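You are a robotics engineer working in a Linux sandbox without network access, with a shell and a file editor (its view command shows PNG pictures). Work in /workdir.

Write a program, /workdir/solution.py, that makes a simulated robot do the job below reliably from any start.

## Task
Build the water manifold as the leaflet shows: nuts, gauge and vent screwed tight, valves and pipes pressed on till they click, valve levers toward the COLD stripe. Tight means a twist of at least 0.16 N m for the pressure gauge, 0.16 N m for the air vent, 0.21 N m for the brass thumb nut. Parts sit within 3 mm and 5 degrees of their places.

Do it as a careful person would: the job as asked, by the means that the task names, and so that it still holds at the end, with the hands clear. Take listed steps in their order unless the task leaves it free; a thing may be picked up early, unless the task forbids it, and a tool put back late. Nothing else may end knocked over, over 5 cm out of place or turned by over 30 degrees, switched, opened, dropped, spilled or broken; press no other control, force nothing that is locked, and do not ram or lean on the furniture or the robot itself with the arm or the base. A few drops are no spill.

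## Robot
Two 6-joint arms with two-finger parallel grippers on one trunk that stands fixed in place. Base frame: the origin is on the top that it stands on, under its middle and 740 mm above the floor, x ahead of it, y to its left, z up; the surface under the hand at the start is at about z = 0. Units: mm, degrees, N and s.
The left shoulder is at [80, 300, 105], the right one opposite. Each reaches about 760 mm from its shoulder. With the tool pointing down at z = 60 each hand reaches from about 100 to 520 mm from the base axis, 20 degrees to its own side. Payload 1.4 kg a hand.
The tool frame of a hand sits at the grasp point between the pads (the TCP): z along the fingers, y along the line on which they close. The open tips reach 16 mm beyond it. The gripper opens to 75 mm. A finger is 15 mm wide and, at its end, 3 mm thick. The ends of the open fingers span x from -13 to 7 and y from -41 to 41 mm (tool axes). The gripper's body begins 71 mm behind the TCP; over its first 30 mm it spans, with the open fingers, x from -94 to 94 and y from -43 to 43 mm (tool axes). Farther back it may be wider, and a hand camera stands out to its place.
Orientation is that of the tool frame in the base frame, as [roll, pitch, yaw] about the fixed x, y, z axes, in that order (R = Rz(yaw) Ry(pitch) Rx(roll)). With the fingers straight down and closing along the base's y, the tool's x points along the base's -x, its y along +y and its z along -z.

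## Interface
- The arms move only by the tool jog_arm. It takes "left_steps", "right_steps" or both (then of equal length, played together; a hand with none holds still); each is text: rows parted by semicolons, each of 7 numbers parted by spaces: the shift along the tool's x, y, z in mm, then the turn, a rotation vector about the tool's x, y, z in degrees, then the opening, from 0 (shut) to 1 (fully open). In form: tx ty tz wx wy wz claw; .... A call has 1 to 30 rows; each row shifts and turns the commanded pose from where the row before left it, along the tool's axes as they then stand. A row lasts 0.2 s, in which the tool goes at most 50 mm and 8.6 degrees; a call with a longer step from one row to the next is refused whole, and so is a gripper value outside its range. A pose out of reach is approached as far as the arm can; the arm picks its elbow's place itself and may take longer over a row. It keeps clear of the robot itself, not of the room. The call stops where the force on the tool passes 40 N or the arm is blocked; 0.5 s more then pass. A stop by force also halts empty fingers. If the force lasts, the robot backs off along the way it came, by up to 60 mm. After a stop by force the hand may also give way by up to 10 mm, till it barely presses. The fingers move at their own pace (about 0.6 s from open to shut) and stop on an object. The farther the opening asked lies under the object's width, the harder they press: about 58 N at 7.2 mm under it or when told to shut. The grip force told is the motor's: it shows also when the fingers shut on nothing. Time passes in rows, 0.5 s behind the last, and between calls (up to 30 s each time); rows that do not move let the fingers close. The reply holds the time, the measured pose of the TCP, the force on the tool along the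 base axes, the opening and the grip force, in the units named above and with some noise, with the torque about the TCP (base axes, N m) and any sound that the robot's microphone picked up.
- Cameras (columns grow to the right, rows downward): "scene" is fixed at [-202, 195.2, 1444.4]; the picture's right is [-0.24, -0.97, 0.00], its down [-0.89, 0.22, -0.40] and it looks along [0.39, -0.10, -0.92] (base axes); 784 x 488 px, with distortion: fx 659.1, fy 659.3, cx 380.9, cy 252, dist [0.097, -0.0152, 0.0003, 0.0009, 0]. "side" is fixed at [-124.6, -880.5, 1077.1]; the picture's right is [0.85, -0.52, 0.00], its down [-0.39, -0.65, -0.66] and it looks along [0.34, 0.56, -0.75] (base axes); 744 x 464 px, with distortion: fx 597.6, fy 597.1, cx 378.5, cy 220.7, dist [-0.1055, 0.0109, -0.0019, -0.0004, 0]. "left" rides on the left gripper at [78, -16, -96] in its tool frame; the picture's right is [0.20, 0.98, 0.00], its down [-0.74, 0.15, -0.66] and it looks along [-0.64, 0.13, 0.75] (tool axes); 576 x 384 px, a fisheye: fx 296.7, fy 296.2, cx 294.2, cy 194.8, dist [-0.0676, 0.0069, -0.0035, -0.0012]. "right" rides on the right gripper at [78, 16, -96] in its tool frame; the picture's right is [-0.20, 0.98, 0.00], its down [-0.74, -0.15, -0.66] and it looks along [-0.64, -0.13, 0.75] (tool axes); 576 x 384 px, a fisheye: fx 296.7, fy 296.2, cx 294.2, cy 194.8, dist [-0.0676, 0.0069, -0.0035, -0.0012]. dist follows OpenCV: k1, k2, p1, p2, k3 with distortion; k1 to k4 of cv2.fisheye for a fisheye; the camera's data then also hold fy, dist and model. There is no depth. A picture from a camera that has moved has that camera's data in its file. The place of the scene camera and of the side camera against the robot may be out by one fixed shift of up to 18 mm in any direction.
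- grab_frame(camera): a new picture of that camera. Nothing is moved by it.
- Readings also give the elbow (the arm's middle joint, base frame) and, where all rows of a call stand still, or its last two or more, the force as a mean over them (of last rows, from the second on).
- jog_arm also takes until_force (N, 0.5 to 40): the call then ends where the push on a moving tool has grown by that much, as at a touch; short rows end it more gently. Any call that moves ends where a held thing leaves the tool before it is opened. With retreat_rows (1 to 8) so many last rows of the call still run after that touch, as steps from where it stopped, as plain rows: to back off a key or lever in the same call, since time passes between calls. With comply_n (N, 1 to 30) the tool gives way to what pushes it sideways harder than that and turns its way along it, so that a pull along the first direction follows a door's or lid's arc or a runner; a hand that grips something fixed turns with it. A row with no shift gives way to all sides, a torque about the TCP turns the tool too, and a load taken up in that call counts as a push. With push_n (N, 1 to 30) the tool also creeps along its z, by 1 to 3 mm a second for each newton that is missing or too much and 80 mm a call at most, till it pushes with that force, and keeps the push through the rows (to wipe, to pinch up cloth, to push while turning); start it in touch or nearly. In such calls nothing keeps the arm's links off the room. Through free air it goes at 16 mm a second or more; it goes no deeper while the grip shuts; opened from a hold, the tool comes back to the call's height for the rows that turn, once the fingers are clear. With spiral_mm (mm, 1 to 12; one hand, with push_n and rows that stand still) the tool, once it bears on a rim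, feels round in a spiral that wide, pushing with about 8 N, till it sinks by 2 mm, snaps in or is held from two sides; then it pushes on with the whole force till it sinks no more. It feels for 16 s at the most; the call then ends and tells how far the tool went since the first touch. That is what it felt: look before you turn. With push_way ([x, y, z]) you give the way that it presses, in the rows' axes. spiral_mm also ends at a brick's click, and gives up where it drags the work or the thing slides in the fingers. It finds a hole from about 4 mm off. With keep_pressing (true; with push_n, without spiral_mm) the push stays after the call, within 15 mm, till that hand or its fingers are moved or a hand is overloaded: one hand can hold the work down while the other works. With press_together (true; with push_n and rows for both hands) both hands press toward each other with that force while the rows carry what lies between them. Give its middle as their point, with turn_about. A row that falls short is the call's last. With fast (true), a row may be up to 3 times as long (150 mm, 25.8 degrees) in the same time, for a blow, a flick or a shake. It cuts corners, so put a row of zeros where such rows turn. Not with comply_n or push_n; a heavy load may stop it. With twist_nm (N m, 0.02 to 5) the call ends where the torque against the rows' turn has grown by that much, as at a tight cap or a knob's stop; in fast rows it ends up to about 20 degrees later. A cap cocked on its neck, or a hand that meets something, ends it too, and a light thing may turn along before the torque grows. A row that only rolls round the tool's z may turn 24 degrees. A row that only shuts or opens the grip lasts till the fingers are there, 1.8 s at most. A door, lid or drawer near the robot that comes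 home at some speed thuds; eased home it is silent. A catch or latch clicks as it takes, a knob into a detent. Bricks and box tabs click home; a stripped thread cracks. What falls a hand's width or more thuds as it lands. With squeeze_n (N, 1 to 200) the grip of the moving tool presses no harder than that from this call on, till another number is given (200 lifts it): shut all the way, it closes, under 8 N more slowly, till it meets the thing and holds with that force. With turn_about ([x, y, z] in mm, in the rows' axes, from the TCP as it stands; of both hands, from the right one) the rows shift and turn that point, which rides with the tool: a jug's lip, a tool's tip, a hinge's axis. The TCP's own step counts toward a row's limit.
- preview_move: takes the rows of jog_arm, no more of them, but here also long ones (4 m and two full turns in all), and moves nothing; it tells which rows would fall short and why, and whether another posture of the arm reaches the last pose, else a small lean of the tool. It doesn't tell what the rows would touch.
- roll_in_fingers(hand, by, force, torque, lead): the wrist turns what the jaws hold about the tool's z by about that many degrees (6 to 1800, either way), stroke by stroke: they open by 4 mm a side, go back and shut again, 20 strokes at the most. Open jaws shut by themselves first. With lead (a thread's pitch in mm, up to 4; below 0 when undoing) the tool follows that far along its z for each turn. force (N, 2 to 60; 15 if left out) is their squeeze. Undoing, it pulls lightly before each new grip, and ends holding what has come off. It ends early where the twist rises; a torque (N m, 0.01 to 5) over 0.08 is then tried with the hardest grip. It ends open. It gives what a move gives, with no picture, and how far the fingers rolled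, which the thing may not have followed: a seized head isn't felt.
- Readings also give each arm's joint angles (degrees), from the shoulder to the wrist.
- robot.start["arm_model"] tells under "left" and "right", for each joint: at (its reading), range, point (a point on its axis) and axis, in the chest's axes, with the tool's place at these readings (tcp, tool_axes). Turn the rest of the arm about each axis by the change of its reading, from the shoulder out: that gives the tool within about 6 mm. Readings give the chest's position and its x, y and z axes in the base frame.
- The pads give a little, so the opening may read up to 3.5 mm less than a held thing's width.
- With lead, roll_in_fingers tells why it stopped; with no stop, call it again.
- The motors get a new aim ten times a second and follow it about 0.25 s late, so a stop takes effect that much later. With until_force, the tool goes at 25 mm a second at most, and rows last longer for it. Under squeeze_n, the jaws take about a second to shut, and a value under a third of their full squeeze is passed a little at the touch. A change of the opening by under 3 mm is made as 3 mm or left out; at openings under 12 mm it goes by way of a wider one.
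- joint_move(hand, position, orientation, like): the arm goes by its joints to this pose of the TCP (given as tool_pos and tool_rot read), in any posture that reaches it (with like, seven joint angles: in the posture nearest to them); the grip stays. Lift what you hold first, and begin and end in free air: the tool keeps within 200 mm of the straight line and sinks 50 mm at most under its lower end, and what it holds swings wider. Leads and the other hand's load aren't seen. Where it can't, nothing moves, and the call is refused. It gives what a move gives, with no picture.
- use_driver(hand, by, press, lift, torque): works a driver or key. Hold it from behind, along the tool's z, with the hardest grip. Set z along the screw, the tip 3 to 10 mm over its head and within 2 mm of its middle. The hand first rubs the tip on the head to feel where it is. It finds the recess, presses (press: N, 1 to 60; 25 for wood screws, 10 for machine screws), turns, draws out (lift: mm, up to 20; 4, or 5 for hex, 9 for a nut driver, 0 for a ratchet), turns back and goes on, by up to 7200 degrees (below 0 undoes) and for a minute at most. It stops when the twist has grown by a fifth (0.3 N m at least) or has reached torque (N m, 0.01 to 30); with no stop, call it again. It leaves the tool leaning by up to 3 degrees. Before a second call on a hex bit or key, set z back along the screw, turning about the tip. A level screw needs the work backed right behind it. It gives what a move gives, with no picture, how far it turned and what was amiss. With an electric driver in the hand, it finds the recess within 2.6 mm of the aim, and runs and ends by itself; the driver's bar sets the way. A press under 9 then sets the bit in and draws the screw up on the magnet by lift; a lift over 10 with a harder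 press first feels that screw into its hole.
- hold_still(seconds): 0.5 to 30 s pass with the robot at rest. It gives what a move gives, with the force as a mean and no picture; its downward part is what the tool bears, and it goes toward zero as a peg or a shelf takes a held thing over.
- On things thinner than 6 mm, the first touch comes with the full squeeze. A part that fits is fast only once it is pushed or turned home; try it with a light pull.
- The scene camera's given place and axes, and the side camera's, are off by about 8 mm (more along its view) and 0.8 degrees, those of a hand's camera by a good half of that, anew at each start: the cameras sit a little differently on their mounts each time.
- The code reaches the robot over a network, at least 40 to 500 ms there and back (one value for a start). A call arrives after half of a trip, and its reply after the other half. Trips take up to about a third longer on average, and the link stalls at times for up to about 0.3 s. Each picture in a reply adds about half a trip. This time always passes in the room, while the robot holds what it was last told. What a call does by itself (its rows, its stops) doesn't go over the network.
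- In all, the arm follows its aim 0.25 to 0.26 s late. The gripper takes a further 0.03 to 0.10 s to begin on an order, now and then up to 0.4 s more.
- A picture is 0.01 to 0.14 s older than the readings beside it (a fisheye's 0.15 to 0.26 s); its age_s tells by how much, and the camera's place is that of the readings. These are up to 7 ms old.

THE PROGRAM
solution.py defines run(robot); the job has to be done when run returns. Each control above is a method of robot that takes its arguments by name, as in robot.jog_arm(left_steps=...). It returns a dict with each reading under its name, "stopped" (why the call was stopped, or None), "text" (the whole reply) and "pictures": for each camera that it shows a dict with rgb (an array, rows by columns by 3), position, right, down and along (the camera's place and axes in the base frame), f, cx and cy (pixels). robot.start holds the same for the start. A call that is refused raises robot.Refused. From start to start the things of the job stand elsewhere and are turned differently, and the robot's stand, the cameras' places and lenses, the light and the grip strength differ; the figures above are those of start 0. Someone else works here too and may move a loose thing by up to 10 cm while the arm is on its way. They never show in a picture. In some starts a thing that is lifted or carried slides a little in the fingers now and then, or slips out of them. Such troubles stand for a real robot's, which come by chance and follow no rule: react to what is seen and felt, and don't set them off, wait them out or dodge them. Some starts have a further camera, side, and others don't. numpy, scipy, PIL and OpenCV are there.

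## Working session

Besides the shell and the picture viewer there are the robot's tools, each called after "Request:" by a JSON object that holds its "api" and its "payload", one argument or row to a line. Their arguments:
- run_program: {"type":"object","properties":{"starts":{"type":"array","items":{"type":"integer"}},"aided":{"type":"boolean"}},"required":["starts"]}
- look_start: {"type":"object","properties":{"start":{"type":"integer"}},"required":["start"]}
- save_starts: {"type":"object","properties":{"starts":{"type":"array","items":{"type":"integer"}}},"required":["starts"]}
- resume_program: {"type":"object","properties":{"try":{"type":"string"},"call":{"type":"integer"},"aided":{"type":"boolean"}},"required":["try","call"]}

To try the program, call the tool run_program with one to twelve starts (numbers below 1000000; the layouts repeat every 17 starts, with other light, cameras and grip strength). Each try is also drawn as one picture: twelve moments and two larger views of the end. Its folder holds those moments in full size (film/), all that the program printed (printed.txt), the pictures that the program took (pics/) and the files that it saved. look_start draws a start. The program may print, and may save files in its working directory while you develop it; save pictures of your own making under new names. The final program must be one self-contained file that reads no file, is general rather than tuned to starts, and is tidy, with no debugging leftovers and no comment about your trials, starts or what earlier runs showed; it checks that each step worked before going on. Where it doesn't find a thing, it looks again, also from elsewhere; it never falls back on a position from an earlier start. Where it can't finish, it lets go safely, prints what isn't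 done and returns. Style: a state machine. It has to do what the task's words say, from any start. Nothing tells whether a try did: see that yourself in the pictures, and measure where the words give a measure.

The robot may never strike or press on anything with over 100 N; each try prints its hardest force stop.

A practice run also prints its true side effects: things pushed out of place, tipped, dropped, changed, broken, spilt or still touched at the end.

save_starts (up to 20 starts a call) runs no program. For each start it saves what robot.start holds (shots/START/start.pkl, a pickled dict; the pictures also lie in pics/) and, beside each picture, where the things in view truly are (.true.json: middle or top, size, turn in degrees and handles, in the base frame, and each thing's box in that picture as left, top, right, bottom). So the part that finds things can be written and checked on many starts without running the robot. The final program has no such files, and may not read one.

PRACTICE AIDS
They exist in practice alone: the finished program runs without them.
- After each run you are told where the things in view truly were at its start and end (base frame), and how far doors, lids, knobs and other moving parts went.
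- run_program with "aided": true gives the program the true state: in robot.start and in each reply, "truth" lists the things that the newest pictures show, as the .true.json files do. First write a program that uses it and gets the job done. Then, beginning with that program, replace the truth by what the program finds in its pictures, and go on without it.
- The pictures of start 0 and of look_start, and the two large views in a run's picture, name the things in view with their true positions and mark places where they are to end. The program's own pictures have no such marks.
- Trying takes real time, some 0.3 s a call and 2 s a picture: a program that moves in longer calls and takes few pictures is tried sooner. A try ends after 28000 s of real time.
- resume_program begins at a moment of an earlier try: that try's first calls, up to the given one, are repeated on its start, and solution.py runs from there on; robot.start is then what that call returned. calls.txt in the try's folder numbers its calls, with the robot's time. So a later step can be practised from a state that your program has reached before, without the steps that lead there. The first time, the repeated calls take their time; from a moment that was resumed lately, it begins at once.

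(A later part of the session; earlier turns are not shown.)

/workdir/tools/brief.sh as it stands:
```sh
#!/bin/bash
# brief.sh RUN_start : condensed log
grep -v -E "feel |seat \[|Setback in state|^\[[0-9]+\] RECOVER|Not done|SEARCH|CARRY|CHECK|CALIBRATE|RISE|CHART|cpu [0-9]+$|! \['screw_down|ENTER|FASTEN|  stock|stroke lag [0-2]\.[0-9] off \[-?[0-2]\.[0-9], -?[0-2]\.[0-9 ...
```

```bash
cd /workdir && cat src/04_parts.py; tools/brief.sh 016_start87 170 | head -90
```

```text
# ------------------------------------------------------------------------------------- parts

ALONG_X, ALONG_Y = turn("y", 90), turn("x", -90)
SADDLE_X, BAR_Y, SADDLE_FLOOR, STUD_TOP = 128.0, 37.5, 16.0, 67.0
STUB_XS, NIPPLE_X = (-84.0, -28.0, 28.0), 84.0
FINGER_SECTIONS = ((16, 5.0, 5.8, -4.0, 0.0, 2.8), (12.5, 8.5, 5.6, -9.6, 0.2, 3.8),
                   (-8.4, 10.3, 5.4, -27.7, 0.8, 7.5), (-21.2, 6.0, 5.6, -39.7, 1.8, 12.3),
                   (-48, 6.1, 5.5, -63.9, 3.5, 23.8), (-62, 8.0, 7.5, -70.0, 3.5, 45.0))


def finger_corners(opening, s):
    """The four corners of each section of one finger, in the tool's frame."""
    return np.array([[(front, s * (opening / 2 + inner), z), (edge, s * (opening / 2 + outer), z),
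                      (back, s * (opening / 2 + inner + 2), z), (back, s * (opening / 2 + inner), z)]
                     for z, front, edge, back, inner, outer in FINGER_SECTIONS])


@functools.cache
def gripper_solids(opening):
    solids = [box((-94, 2), (-48, 48), (-100, -60), BLACK, traced=False)]
    for s in (-1, 1):
        solids += [Solid(np.vstack(pair), BLACK, traced=k < 4)
                   for k, pair in enumerate(itertools.pairwise(finger_corners(opening, s)))]
    return solids


ARM_SOLIDS = [[box(*spans, BLACK, traced=False)] for spans in (
    ((-45, 65), (-45, 45), (-100, 45)), ((-45, 45), (-48, 48), (-45, 305)), ((-100, 40), (-45, 45), (-40, 285)),
    ((-45, 45), (-50, 50), (-40, 110)), ((-100, 5), (-50, 50), (-190, -50)), ((0, 100), (-40, 40), (-125, -85)))]
STAND = [drum(125, (0, 40), BLACK, shift(-5), 12, traced=False),
         *(box((5, 105), (s * 195, s * 405), (0, 8), BLACK, traced=False) for s in (-1, 1)),
         *(drum(110, (0, 150), BLACK, shift(60, s * 300), 12, traced=False) for s in (-1, 1))]


def arm_bodies(side, q):
    """Rough boxes round the links of an arm, to know what it hides in a picture."""
    frames = link_frames(side, q)
    return list(zip([*ARM_SOLIDS, gripper_solids(75)], frames[:4] + 3 * frames[6:]))


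def either_way(*tilts):
    return sorted({s * tilt for s in (-1, 1) for tilt in tilts})


def grips(point, spins, tilts, width, depth=6.0, cost=0.0, frame=np.eye(4)):
    """Grips round a point of a part, from above its z axis or tilted about the closing line.

    The point lies between the pads by the given depth beyond the TCP; with no depth, the lowest
    corner of the fingertips is level with it.
    """
    spin, tilt = grid(spins, tilts).T
    poses = shift(*point) @ frame @ turn("z", spin) @ turn("y", 180 - tilt) @ shift(1.0, 0.0, -(depth or 12))
    if depth is None:
        poses[:, 2, 3] += point[2] - apply(poses, finger_corners(width, 1).reshape(-1, 3))[..., 2].min(1)
    return [(T, width, cost) for T in poses]


class Kind:
    """A sort of part: its shape, the ways it can lie and be gripped, and the turns that don't matter.

    A rest is its pose when it lies at the table's origin, and a lean one in which it is propped up.
    Marks are the places of its colours by which it is first noticed. A stop is a pose in which it
    may be let go on the table, with the rest that it then comes to. A two-faced part looks the same
    when it is turned over, but need not fit that way, so it is kept the way up in which it came.
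    """

    def __init__(self, name, solids, rests, marks, holds=(), spins=1, two_faced=False, yaw_step=15, leans=(),
                 stops=None, weight=0.9):
        self.name, self.solids, self.marks, self.weight = name, solids, marks, weight
        self.rests, self.plain_rests = [*rests, *leans], len(rests)
        self.stops = stops or [(rest, rest) for rest in rests[:2]]
        self.round, self.yaw_step = spins > 2, yaw_step
        corners = np.vstack([solid.points for solid in solids])
        self.middle = (corners.min(0) + corners.max(0)) / 2
        self.top, self.radius = corners[:, 2].max(), norm(corners - self.middle).max()
        self.symmetries = turn("z", np.arange(spins) * 360 / spins)
        self.over = turned_about(self.middle * UP, (0, 180, 0))
        self.likenesses = np.concatenate([self.symmetries] + [self.symmetries @ self.over] * two_faced)
        self.grips, self.widths, self.grip_costs = (np.array([hold[k] for hold in holds]) for k in range(3))
        self.skin = Skin(solids, np.clip(self.radius / 11, 2.2, 5.0))
        self.hull = thinned(np.vstack([corners, self.skin.points]), 9.0)

    def resting(self, T):
        """The plain rest on the table that is nearest to a pose, and whether it is close to it."""
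        spun = T @ turn("z", heading(T[2, :2]) + 180) if self.round and abs(T[2, 2]) < 0.97 else T
        poses, rests = spun @ self.likenesses, np.array(self.rests[:self.plain_rests])
        leans = angle_between(poses[:, None, 2, :3], rests[:, 2, :3])
        i, j = np.unravel_index(leans.argmin(), leans.shape)
        middle = apply(T, self.middle)
        level = turned_about(middle, swing(poses[i, :3, :3] @ rests[j, 2, :3], UP)) @ T
        drop = middle[2] - apply(rests[j], self.middle)[2]
        return shift(z=-drop) @ level, leans[i, j] < 7 and abs(drop) < 3.5


def end_to_end(length, cost):
    """Grips on both ends of a round part that lies on its side."""
    return grips((0, 0, length / 2), (90, 270), (0,), length, 10, cost, turn("y", -90))


def lying(height, middle, roll=0.0):
    """The rest of a part whose z axis lies level, along the table's x."""
    return shift(z=height) @ turn("x", roll) @ ALONG_X @ shift(z=-middle)


def on_table(solids, T):
    """The pose raised or lowered until the solids just touch the table."""
    return shift(z=-min(apply(T, solid.points)[:, 2].min() for solid in solids)) @ T


def plate_kind():
    """The plate's x runs toward the inlets and its y toward the HOT stripe."""
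    solids = [box((-169.5, 169.5), (-77.8, 77.8), (5, 6), GREY),
              box((-95, 95), (59.1, 75), (6, 6.3), RED),
              box((-95, 95), (-75, -59.1), (6, 6.3), BLUE)]
    for x in (-SADDLE_X, SADDLE_X):
        def prism(section):
            return Solid([(x + dx, y, z) for dx in (-10.9, 10.9) for y, z in section], BLACK)

        block = (23.6, SADDLE_FLOOR), (23.6, 36), (19.6, 40)
        post = (51.4, SADDLE_FLOOR), (51.4, 36), (55.5, 40), (61.8, 40), (61.8, SADDLE_FLOOR)
        solids += [box((x - 10.9, x + 10.9), (-61.8, 61.8), (6, SADDLE_FLOOR), BLACK),
                   prism([(s * y, z) for s in (-1, 1) for y, z in block]),
                   drum(8, (40, STUD_TOP), GREY, shift(x))]
        for s in (-1, 1):
            solids.append(prism([(s * y, z) for y, z in post]))
            solids += [box((x + k * 12, x + k * 15.8), (s * 56.3, s * 61.8), (30, 49.7), BLACK)
                       for k in (-1, 1)]
    marks = [(colour, (x, y, 6)) for colour, y in ((RED, 67), (BLUE, -67)) for x in (-50, -25, 0, 25, 50)]
    return Kind("plate", solids, [np.eye(4)], marks, yaw_step=4)


def bar_kind(colour):
    axis = shift(z=15.2) @ ALONG_X
    solids = [box((-145.3, 145.3), (-12.4, 12.4), (2.6, 27.3), WOOD, traced=False),
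              box((-145.3, 145.3), (-12.4, 12.4), (27.3, 27.8), GREY),
              drum(24.3, (-153.9, -145.3), BRASS, axis, 6), drum(24.3, (145.3, 151.2), BRASS, axis, 6),
              drum(18.2, (151.2, 172.3), COPPER, axis), drum(11.6, (34.6, 43), BRASS, shift(NIPPLE_X))]
    solids += [box((s * 104.1, s * 115.8), (-14.9, 14.9), (0, 30.3), colour) for s in (-1, 1)]
    solids += [drum(22.6, (27.8, 34.6), BRASS, shift(x), 6, 30) for x in (*STUB_XS, NIPPLE_X)]
    for x in STUB_XS:
        solids += [drum(15.7, (34.6, 52.6), COPPER, shift(x)), drum((15.7, 13), (52.6, 54), COPPER, shift(x)),
                   drum(8.4, (54, 54.2), BLACK, shift(x))]
    holds = [hold for x, cost in ((4, 0), (-22, 3), (30, 3), (-50, 10), (56, 10))
             for hold in grips((x, 0, 14), (0, 180), range(-30, 31, 10), 25, cost=cost)]
    holds += [hold for s in (-1, 1) for hold in grips((0, 3 * s, 15.2), (0, 180), (-20, 0, 20), 25, 12, 6,
                                                     turn("x", -90 * s))]
    rests = [on_table(solids, turn("x", roll)) for roll in (0, -90, 90)]
    stops = [(on_table(solids, turn("x", roll)), rests[0]) for roll in (0, -32, 32)]
    return Kind(f"{NAMES[colour]} bar", solids, rests, [(colour, (x, 0, 25)) for x in (-110, 110)],
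                holds, yaw_step=3, stops=stops, weight=5.3)


def clamp_kind():
    solids = [box((-10.95, 10.95), (-60.8, 60.8), (0, 11.7), BLACK)]
    places = ((0, 0), (-14, 4), (14, 4), (-30, 16), (30, 16))
    holds = [hold for y, cost in places for hold in grips((0, y, 2.5), (90,), range(-40, 41, 10), 22, None, cost)]
    holds += [hold for y, cost in places
              for hold in grips((-1, y, 5.85), (90, 270), (-30, -15, 0, 15, 30), 12, 16, cost, turn("y", -90))]
    rests = [np.eye(4), shift(z=11) @ ALONG_X @ shift(z=-6)]
    leans = [on_table(solids, turn("x", lean)) for lean in (-30, -14, 14, 30)]
    stops = [(rests[0], rests[0]), (on_table(solids, turn("y", 47)), shift(-4))]
    return Kind("clamp", solids, rests, [(BLACK, (0, 0, 6))], holds, 2, True, 6, leans, stops)


def nut_kind():
    solids = [drum(27.2, (0.1, 13.9), BRASS), drum(7.5, (-0.1, 14.1), BLACK, traced=False)]
    holds = grips((0, 0, 3.5), (0,), either_way(0, 5, 10, 20, 30, 40), 28, None)
    holds += grips((0, 0, 7), (0,), either_way(55, 60), 28, 10, 4) + end_to_end(14, 6)
    return Kind("nut", solids, [np.eye(4), lying(14, 7)], [(BRASS, (0, 0, 7))], holds, 24, True,
                stops=[(np.eye(4), np.eye(4))])


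def gauge_kind():
    solids = [drum(21.5, (0, 14.6), BRASS), drum(39.2, (14.6, 34.6), BLACK, traced=0.3),
              drum(36.3, (34.6, 34.8), GREY)]
    holds = grips((0, 0, 26), (0,), range(-60, 61, 5), 40, 8)
    holds += grips((0, 0, 24), (0,), either_way(75, 90), 40, 8, 2)
    holds += grips((0, 0, 21), (0,), either_way(120, 130, 140, 150), 40, 9, 2)
    holds += end_to_end(35, 6)
    rests = [np.eye(4), lying(20, 24), shift(z=35) @ turn("y", 180)]
    return Kind("gauge", solids, rests, [(GREY, (0, 0, 35)), (BRASS, (0, 0, 7)), (BLACK, (0, 0, 24))], holds, 24,
                leans=[on_table(solids, turn("y", 58))])


def vent_kind():
    solids = [drum(20.8, (0, 15.2), BRASS), drum(29.4, (15.2, 43.6), BRASS),
              drum((29.4, 26.8), (43.6, 44.8), BRASS), drum(10.2, (44.8, 54.4), RED)]
    holds = grips((0, 0, 36), (0,), range(-60, 61, 5), 30, 7)
    holds += grips((0, 0, 30), (0,), either_way(75, 90, 105, 120, 135), 30)
    holds += [hold for z in (21, 30, 39) for hold in grips((0, 0, z), (0,), either_way(75, 90, 105), 30, 11, 8)]
    holds += end_to_end(54, 6)
    leans = [shift(z=19) @ turn("y", lean) @ shift(z=-28) for lean in (70, 105)]
    return Kind("vent", solids, [np.eye(4), lying(15, 28)], [(BRASS, (0, 0, 26))], holds, 24, leans=leans)


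def valve_kind(colour):
    """A valve's lever lies toward its -y, where the camera is to see it. It comes lying with its x up."""
    solids = [drum(24.4, (0.7, 55.3), BRASS), drum(25.2, (2.4, 7.2), colour), drum(25.2, (48.8, 53.6), colour),
              drum(15, (0.6, 55.4), WOOD, traced=False), drum(9.7, (-19, -12), BRASS, shift(z=28) @ ALONG_Y, 12),
              Solid([(s * x, y, 28 + k * z) for s in (-1, 1) for k in (-1, 1) for y in (-24.2, -18.9)
                     for x, z in ((6, 13), (3.3, 15.7))], colour)]
    holds = [hold for spin, cost in ((90, 0), (70, 1), (110, 1))
             for hold in grips((0, 0, 44), (spin,), range(-30, 31, 10), 25, 4, cost)]
    holds += grips((0, -6.2, 36), (0, 180), range(-30, 31, 10), 37.5, cost=2)
    for roll in (-15, 15):
        for z, tilts in ((36, (*range(30, 61, 5), 75, 90)), (20, (105, 120, 135, 150))):
            holds += grips((0, 0, z), (0, 180), either_way(*tilts), 38.5, 8.5, 2, turn("z", roll) @ shift(y=-6.6))
        for tilts, depth, cost in (((0, 15, 28, 36, 44), 12, 4), ((42, 47, 51), 17, 12), ((45, 48, 50), 20, 24)):
            holds += grips((0, 0, 28), (90, 270), either_way(*tilts), 56, depth, cost,
                           turn("z", roll) @ turn("y", 6 * roll))
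    over = turned_about((0, 0, 28), (0, 180, 0))
    rests = [np.eye(4), lying(12.5, 28, 15) @ over]
    return Kind(f"{NAMES[colour]} valve", solids, rests, [(BRASS, (0, 0, 28))], holds, 1, True,
                stops=[(rest, rest) for rest in (*rests, over)])


@functools.cache
def rack_kind(holes):
    """The rack with pipes in these holes."""
    pipes = [drum(15.7, (38, 87), colour, shift(x, y)) for colour, x, y in holes]
    return Kind("rack", RACK_WOOD + pipes, [np.eye(4)], [(colour, (x, y, 65)) for colour, x, y in holes[:3]],
                yaw_step=5)


def pipe_kind(colour):
    holds = [hold for z in (48, 62) for hold in grips((0, 0, z), (0,), range(-60, 61, 10), 16, 4)]
    holds += grips((0, 0, 48), (0,), either_way(50, 60, 75, 90), 16, 9, 2)
    return Kind(f"{NAMES[colour]} pipe", [drum(15.7, (0.1, 79.9), colour)], [np.eye(4), lying(8, 40)],
                [(colour, (0, 0, 40))], holds, 24, True, 10, weight=0.1)


NAMES = {RED: "red", BLUE: "blue"}
RACK_HOLES = tuple((colour, x, y) for colour, y in ((RED, 24), (BLUE, -24)) for x in (-55, 0, 55))
RACK_WOOD = [box((-82, 155), (-48, 76), (0, 8), WOOD, traced=False),
             box((-81, 81), (-45, 45), (8, 38), WOOD, traced=False),
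             *(drum(12, (8, 22), WOOD, shift(125, y), 8, traced=False) for y in (-16, 44))]
PLATE, CLAMP, NUT, GAUGE, VENT = plate_kind(), clamp_kind(), nut_kind(), gauge_kind(), vent_kind()
BARS, VALVES, PIPES = ({colour: make(colour) for colour in NAMES} for make in (bar_kind, valve_kind, pipe_kind))
SMALL_KINDS = [CLAMP, NUT, GAUGE, VENT, *VALVES.values()]
[40] anchor False
[58] plate [324,49,-89] errors [-0,0,-0,0,0,-1,-0,0,2,0,-0,-1,-0,0,-0,0,-0,3,0,0,1,0,-0,-1]
[81] anchor False
[110] anchor False
[143] anchor False
[176] INSPECT 0:red bar ([403,295,27],0.52)
[179] PICK 0:red bar ([403,295,27],0.59)
[179] ## Setback there is no way to grip the red bar 
[179] INSPECT 0:red bar ([403,295,27],0.59)
[185] PICK 0:red bar ([404,295,27],0.62)
[185] ## Setback there is no way to grip the red bar 
[185] INSPECT 0:red bar ([404,295,27],0.62)
[188] PICK 0:red bar ([404,295,27],0.62)
[188] ## Setback there is no way to grip the red bar 
[188] INSPECT 1:blue bar ([444,361,27],0.78)
[190] PICK 1:blue bar ([445,361,27],0.78)
[190] route left grip 3 tilt 0 finish 0 onward 0
[202] #33 took q0.78 [444,362,28] width 25.7 F [-0,0,-5]
[212] peck [-0,0,13] tilt 1 F [0,0,-2]
[213] laid True [-0,0,1]
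[218] placed? fit 0.70 n360 share 0.35 vis 0.69 [-0,-0,0,0,0,0] turned 0 fast True
[218] truth blue banded manifold bar [9,-38,41] 0 0 [14,68] 
[218] INSPECT 0:red bar ([404,296,27],0.62)
[221] PICK 0:red bar ([404,296,27],0.62)
[221] route left grip 10 tilt 0 finish 999 onward 47
[232] #38 took q0.62 [404,296,27] width 25.7 F [0,-0,-6]
[232] stop at [200,530,0]
[246] PICK 0:red bar ([200,520,27],0.45)
[246] route left grip 51 tilt 10 finish 11 onward 11
[255] #41 took q0.51 [200,521,28] width 25.7 F [-0,-0,-6]
[269] peck [0,-0,11] tilt 10 F [-0,0,-3]
[270] laid True [0,-1,1]
[274] placed? fit 0.59 n330 share 0.60 vis 0.55 [0,0,-0,-0,-0,0] turned 0 fast True
[274] truth red banded manifold bar [-8,38,41] -180 0 [14,68] 
[278] PICK 2:clamp ([172,211,6],0.63)
[278] route left grip 4 tilt 0 finish 0 onward 0
[293] #46 took q0.63 [172,212,6] width 21.1 F [-0,-0,-2]
[302] peck [-1,0,23] tilt 1 F [3,-0,12]
[310] peck [-0,-1,11] tilt 1 F [0,-0,0]
[311] laid True [0,2,-0]
[314] placed? fit 0.66 n89 share 0.88 vis 1.00 [-0,-0,-0,-0,-0,0] turned 0 fast True
[314] truth clamp bar [-128,-1,48] -180 0 [42,54] 
[314] PICK 3:clamp ([287,609,19],0.72)
[314] route left grip 6 tilt 13 finish 2 onward 2
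[327] #50 took q0.84 [290,606,23] width 20.8 F [0,0,-2]
[342] peck [-0,-1,16] tilt 18 F [-0,0,1]
[344] laid False [-0,-0,11]
[351] peck [-0,-1,28] tilt 19 F [2,-2,7]
[358] peck [-0,-1,27] tilt 18 F [2,-3,6]
[365] peck [0,0,28] tilt 19 F [2,-2,7]
[366] ## Setback the clamp does not go onto its seat 
[373] peck [1,0,27] tilt 18 F [2,-2,6]
[378] peck [-1,0,27] tilt 18 F [2,-4,9]
[385] peck [-0,-0,27] tilt 18 F [2,-3,8]
[390] peck [0,1,27] tilt 18 F [2,-2,6]
[391] ## Setback the clamp does not go onto its seat 
[398] peck [-2,-0,11] tilt 17 F [2,-1,0]
[400] laid True [-0,0,3]
[403] placed? fit 0.82 n92 share 0.80 vis 1.00 [-0,0,-0,0,0,-0] turned 0 fast True
[403] truth clamp bar [128,-1,48] -180 0 [42,54] 
[403] PICK 4:nut ([466,454,7],0.84)
[403] route left grip 5 tilt 0 finish 0 onward 0
[415] #58 took q0.84 [465,453,7] width 25.1 F [-2,-0,-1]
[427] peck [0,0,7] tilt 1 F [-0,-0,1]
[435] screwed on 205.0 [-1,0,6]
[438] placed? fit 0.77 n63 share 0.89 vis 1.00 [0,0,-0,-0,0,0] turned 205 fast False
[438] truth brass thumb nut [-128,0,68] -41 0 [61,75] 
[438] strokes left tilt 0 span 205.0
[569] stroke lag 20.4 off [1,1,0] w 26.1 turned 2163 M -0.08 {0.36} TW22
[573] stroke lag 55.4 off [0,-0,-1] w 26.7 turned 2199 M -0.07 {0.36} TW4
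[578] stroke lag 55.2 off [1,0,-1] w 26.7 turned 2199 M -0.05 {0.36} TW4
[582] stroke lag 55.9 off [1,1,-1] w 26.7 turned 2200 M -0.04 {0.36} TW4
[586] placed? fit 0.67 n66 share 0.87 vis 1.00 [0,0,-0,0,-0,0] turned 2200 fast True
[586] truth brass thumb nut [-128,0,61] 134 0 [54,68] 
[586] INSPECT 5:nut ([264,616,7],0.41)
[591] PICK 5:nut ([263,616,7],0.83)
[591] route left grip 7 tilt 10 finish 12 onward 12
[606] #65 took q0.88 [264,616,6] width 25.1 F [-0,0,-2]
[619] peck [0,0,6] tilt 10 F [3,-5,3]
[625] screwed on 155.0 [0,0,6]
[629] placed? fit 0.70 n67 share 0.81 vis 1.00 [0,0,-0,-0,0,0] turned 155 fast False
[629] truth brass thumb nut [128,0,68] 118 0 [61,75] 
[629] strokes right tilt 0 span 205.0
[634] anchor False
[768] stroke lag 23.0 off [-1,2,-2] w 25.1 turned 2162 M 0.03 {0.36} TW20
[773] stroke lag 55.1 off [-0,1,-2] w 26.7 turned 2195 M -0.03 {0.36} TW4
[777] stroke lag 55.7 off [-0,1,-2] w 26.7 turned 2196 M 0.04 {0.36} TW4
[782] stroke lag 55.7 off [0,1,-2] w 26.7 turned 2196 M 0.01 {0.36} TW4
[785] placed? fit 0.74 n57 share 0.92 vis 1.00 [0,-0,-0,0,0,0] turned 2197 fast True
[785] truth brass thumb nut [128,0,61] -124 0 [54,68] 
```

```bash
cd /workdir && cat tools/lg.py; cat src/10_skills.py
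```

```text
from tr import *
import os
KINDS={k.name:k for k in [PLATE,CLAMP,NUT,GAUGE,VENT,*BARS.values(),*VALVES.values(),*PIPES.values()]}
def folder(n): return f'/workdir/off/{n}' if isinstance(n,int) else glob.glob(f'/workdir/runs/{n}')[0]
def each(n,f='log'):
    with open(folder(n)+f'/{f}.pkl','rb') as fh:
        while True:
            try: yield pickle.load(fh)
            except EOFError: return
def entry(n,k): return next(e for e in each(n) if e['n']==k)
def at(n,t): return [e for e in each(n) if e['t']<=t+.5][-1]
class Rb: pass
def crew_of(e,layout=0,walls=None):
    r=Rb(); r.start=start(layout%17); C=Fitter(r); B=C.bench; B.plate,B.rack=e['plate'],e['rack']; C.floor=48.
    B.loose=[Part(KINDS[k],T,q,h) for k,T,q,h in e['loose']]
    for s,x in zip(B.steps,e['steps']): s.placed,s.fast,s.turned=x
    if e.get('chart') is not None: B.chart.seen,B.chart.wood,B.chart.ridges,B.chart.stood_on=[np.asarray(x,float) for x in e['chart'][:3]]+[e['chart'][3]>0]
    for h in C.hands:
        h.q=PARKED
        if e.get('errors') is not None: h.arm=Arm(h.side,e['errors'][12*(h.side<0):][:12])
        if h.name==e['hand']: h.q,h.slack,h.mount,h.tone,C.busy=e['q'],e['slack'],e['mount'],e['tone'],h; h.reply=dict(h.reply); h.reply[h.name+'_grip_width']=e['width']
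    return C
def shown(e,s=1.5,crop=None,extra=(),only=None):
    v=vw(e); C=crew_of(e); last={}
    for name,T,sc,cnt in e['bodies']:
        if sc>.3 and (only is None or name in only): last[name,tuple((T[:2,3]/25).round())]=(KINDS[name].solids if name in KINDS else C.bench.assembly(),T)
    return over(v,list(last.values())+list(extra),s,crop)
def topmap(C,marks=()):
    H=C.bench.heights(); im=cv2.applyColorMap(np.clip(H*2.5,0,255).astype(np.uint8),cv2.COLORMAP_TURBO)[...,::-1].copy(); im[H<1]=np.where(np.kron(C.bench.chart.bare(),np.ones((4,4)))[H<1,None],200,120)
    for p in [shoulder(1),shoulder(-1),*marks]: r,c=cells(np.asarray(p)[:2]); cv2.circle(im,(int(c),int(r)),4,(255,0,255),2)
    return im[::-1,::-1]


# ------------------------------------------------------------------- moving, looking, gripping

SLIDES = np.array([twist([x, 0, z, 0, angle, 0])
                   for x, z, angle in grid(range(-9, 10, 3), range(-6, 16, 3), range(-24, 25, 6))])


@dataclass
class Hold:
    """A part between the fingers of a hand, with its pose in the tool's frame and how well it shows.

    Until it has been seen there, it may also sit in one of the poses maybe.
    """
    hand: Hand
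    part: Part
    grasp: np.ndarray
    width: float
    score: float = 1.0
    span: float = 0.0
    maybe: tuple = ()

    @property
    def pose(self):
        return self.hand.tool @ self.grasp

    @property
    def empty(self):
        return self.hand.width < 0.5 * self.width

    def tool_for(self, pose):
        return pose @ inv(self.grasp)


class Crew:
    """Both hands at the bench. Only one is busy at a time, while the other waits high up."""

    def __init__(self, robot):
        self.robot, self.bench = robot, Bench()
        self.hands = [Hand(robot, name) for name in SIDE]
        self.busy, self.hold, self.floor = self.hands[0], None, 130.0
        self.chance, self.plate_confirmed = np.random.default_rng(0), False

    def other(self, hand):
        return self.hands[hand is self.hands[0]]

    def terrain(self, hand, without=()):
        return Terrain(self.bench.heights(without), hand.arm, self.floor)

    def load(self, hand):
        return apply(self.hold.grasp, self.hold.part.kind.hull) if self.hold and self.hold.hand is hand else None

    def go(self, hand, q, opening=None):
        """Takes an arm to a posture by a free way, where its fingers are to have the given opening.

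        An arm that has been waiting is anchored first, since any stop changes the commanded poses of both.
        """
        if q is not PARKED:
            self.park(self.other(hand))
            if hand is not self.busy:
                hand.anchor()
            self.busy = hand
        terrain, load = self.terrain(hand), self.load(hand)
        if opening is not None and (terrain.admits(hand.q[None], opening, NEAR)[0] or opening < hand.opening):
            hand.opening = opening
        width = round(hand.width) if load is not None else hand.opening
        path = find_path(terrain, hand.q, q, width, load)
        if path is None:
            raise Setback(f"the {hand.name} arm has no free way")
        hand.follow(path, lambda postures: terrain.admits(postures, width, ROOMY, load), 80 if load is None else 42)
        if opening is not None and hand.opening != opening:
            hand.set_opening(opening)

    def park(self, hand):
        if np.abs(hand.q - PARKED).max() > 8:
            self.go(hand, PARKED)

    def go_above(self, hand, tool, opening=None):
        """Goes to just short of a pose that is to be reached with a run-up. Empty fingers open fully if they can."""
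        q = hand.joints_for(tool, -1.0) - DOWNWARD * FRICTION_LEAD * RUN_UP[0]
        q = np.clip(q, LIMITS[:, 0] + 1.5, LIMITS[:, 1] - 1.5)
        if opening is not None and self.terrain(hand).admits(q[None], FULL_OPENING, NEAR)[0]:
            opening = FULL_OPENING
        self.go(hand, q, opening)

    def go_and_face(self, hands, target, distances, steepness, bearing=None):
        """Points the camera of the first of these hands that can at a target, and returns that hand."""
        heights = self.bench.heights()
        for distance, hand in itertools.product(distances, hands):
            q, steep = viewpoints(hand.arm, target, distance)
            load, terrain = self.load(hand), Terrain(heights, hand.arm, self.floor)
            ok = terrain.admits(q, FULL_OPENING, WIDE, load) & (hand.arm.room(q) > 4) & (steep < 62)
            if ok.any():
                q, eyes = q[ok], (hand.arm.frames(q[ok])[-1] @ hand.mount)[:, :3, 3]
                sight = target + unit(eyes - target)[:, None] * np.arange(40, 160, 10)[:, None]
                cost = (8 * np.abs(steep[ok] - steepness) + 0.1 * travel_cost(q, hand.q)
                        + 400 * (heights[cells(sight[..., :2])] > sight[..., 2]).any(1)
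                        + 120 * ~terrain.admits(q, FULL_OPENING, ROOMY, load))
                if bearing is not None:
                    cost += 4 * np.abs(wrap(heading(target - eyes) - heading(target - shoulder(hand.side)) - bearing))
                for posture in q[np.argsort(cost)][:12:4]:
                    if find_path(terrain, hand.q, posture, FULL_OPENING, load) is not None:
                        self.go(hand, posture, FULL_OPENING if load is None else None)
                        return hand
        return None

    def go_exploring(self):
        """Takes a camera to where it sees most of what is of interest. Returns its hand, if there is any such."""
        chart, heights, best = self.bench.chart, self.bench.heights(), (1.2, None, None)
        interest = cv2.blur(chart.interest * (heights[::CHART_STEP, ::CHART_STEP] < 170), (4, 4))[::4, ::4]
        points, weights = CHART[::4, ::4][interest > 0.04], interest[interest > 0.04] ** 1.5
        for hand in self.hands if len(points) else ():
            q = np.vstack([self.chance.uniform([-110, -40, 30, 0, 30, -115], [110, 50, 140, 86, 150, 115], (2500, 6)),
                           viewpoints(hand.arm, points[weights.argmax()], 300)[0][::3]])
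            q = q[Terrain(heights, hand.arm, self.floor).admits(q, FULL_OPENING, ROOMY)][-900:]
            if len(q):
                gains = hand.coverage(q, points) @ weights
                gains /= 1 + travel_cost(q, hand.q) / 3000 + 0.5 * (hand is not self.busy)
                best = max(best, (gains.max(), hand, q[gains.argmax()]), key=lambda option: option[0])
        _, hand, q = best
        if hand is not None:
            chart.interest *= 1 - 0.5 * np.vstack([hand.coverage(q[None], row) for row in CHART])
            self.go(hand, q, FULL_OPENING)
        return hand

    def overview(self, picture):
        """The view of the fixed camera, in which the robot is left out."""
        view = View(picture, given_pose(picture), wood_tone([picture["rgb"]]))
        view.cover = [(STAND, np.eye(4))] + [body for hand in self.hands for body in arm_bodies(hand.side, hand.q)]
        return view

    def view_of(self, hand, picture, q, slack):
        view = hand.view_of(picture, q, slack)
        view.cover += [(STAND, np.eye(4)), *arm_bodies(-hand.side, PARKED)]
        return view

    def look(self, hand):
        """A new view from a hand's camera, in which a part that the hand holds has been found anew."""
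        view = self.view_of(hand, hand.picture(), hand.q, hand.slack)
        if self.load(hand) is not None:
            self.feel(view)
            view.cover.append((self.hold.part.kind.solids, self.hold.pose))
        return view

    def feel(self, view):
        """Measures how the held part sits between the fingers, where it may have slid."""
        hold, kind, tool = self.hold, self.hold.part.kind, self.hold.hand.tool
        if hold.empty:
            raise Setback(f"the {kind.name} has slipped out")
        others = self.bench.bodies()

        def fitted(pose):
            lever = np.eye(6)
            lever[:3, 3:] = np.radians(np.cross(np.eye(3), apply(inv(pose), tool[:3, 3])).T)
            prior = lever.T @ belief(pose, (2.0, 0.6, 2.0), (1.5, 2.0, 1.5 if kind.radius > 50 else 3.0), tool) @ lever
            return fit(view, kind.solids, pose, prior, others, (12, 7, 4, 2, 2))

        found = max((fitted(tool @ grasp) for grasp in (hold.grasp, *hold.maybe)), key=lambda each: each.score)
        if found.score < min(hold.score - 0.08, 0.55):
            poses = tool @ SLIDES @ hold.grasp
            votes = Evidence(view).weigh(kind, poses)[0][:, 0]
            slid = max((fitted(pose) for pose in poses[np.argsort(-votes)[:9:3]]), key=lambda each: each.score)
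            found = slid if slid.score > found.score + 0.08 else found
        hold.grasp, hold.score, hold.maybe = inv(tool) @ found.pose, found.score, ()

    def take(self, hand, part, skew, grip, terrain):
        """From just above a part, goes down, shuts the fingers on it and lifts it."""
        kind, width = part.kind, part.kind.widths[grip]
        planned = part.askew(skew) @ kind.grips[grip]
        tool, above = shift(z=-part.sunk) @ planned, hovering(hand.arm, planned, top_of(kind, part.pose))
        hand.opening = widest_opening(terrain, planned, width)
        hand.settle(above, 2.0)
        blocked = hand.glide(tool) or hand.tool[2, 3] - tool[2, 3] > 5
        off = untwist(inv(hand.tool) @ tool) * [1, 0, 1, 0, 1, 0]
        if not blocked:
            hand.set_opening(0)
        if blocked or not -5 < hand.width - width < 4 + 3 * skew.any():
            part.quality = 0.0
            self.withdraw(hand, widest_opening(terrain, planned, max(width, hand.width * (not blocked))), above)
            raise Setback(f"the fingers did not get hold of the {kind.name}")
        self.bench.loose.remove(part)
        self.hold = Hold(hand, part, twist(off) @ inv(kind.grips[grip]), hand.width)
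        self.hold.maybe = (twist(off) @ inv(planned) @ part.pose,) if skew.any() else ()
        hand.carry(kind.weight, apply(self.hold.grasp, kind.middle))
        clear = lifted(tool, draw_of(part)) if part.hole else above
        part.hole, part.handled = None, True
        if hand.glide(clear, 12, rest=True):
            raise Setback(f"the {kind.name} does not come up")

    def withdraw(self, hand, opening, above):
        """Opens the fingers gently and lifts them clear."""
        hand.relax()
        hand.set_opening(opening)
        hand.carry(0.0, np.zeros(3))
        hand.glide(above, 10, rest=True)

    def release(self, without=()):
        """Lets go of the held part where it is."""
        hand, kind, width, pose = self.hold.hand, self.hold.part.kind, self.hold.width, self.hold.pose
        self.hold = None
        opening = widest_opening(self.terrain(hand, without), lifted(hand.tool, GRIP_SLACK), width)
        self.withdraw(hand, opening, hovering(hand.arm, hand.tool, top_of(kind, pose)))

    def let_go(self):
        """Lowers a part that is still held onto whatever is under it, and opens the fingers."""
        if self.hold is not None:
            hand, part = self.hold.hand, self.hold.part
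            points = apply(self.hold.pose, part.kind.hull)
            fall = (points[:, 2] - self.bench.heights()[cells(points[:, :2])]).min()
            with contextlib.suppress(Setback):
                hand.glide(shift(z=-max(fall, 0)) @ hand.tool, 10)
            part.move(self.hold.pose, 0.0)
            self.bench.loose.append(part)
            self.release([part])

    def set_down(self, pose, rest):
        """Takes the held part to a pose on the table, after a look that the place is free, and lets go."""
        hold, hand, part = self.hold, self.hold.hand, self.hold.part
        self.go_above(hand, leaned(hand.arm, lifted(hold.tool_for(pose), 12)))
        self.bench.absorb(self.look(hand), 260)
        if grown(self.bench.heights(), 8)[cells(apply(pose, part.kind.hull)[:, :2])].max() > 1:
            raise Setback(f"the place for the {part.kind.name} is not free")
        hand.settle(lifted(hold.tool_for(pose), 7), 4.5)
        hand.glide(lifted(hold.tool_for(pose), -1.5), 4)
        stays = np.allclose(pose, rest)
        part.move(shift(*(hold.pose - pose)[:2, 3]) @ rest, SURE if stays else 0.0)
        self.bench.loose.append(part)
        self.release([part])
```

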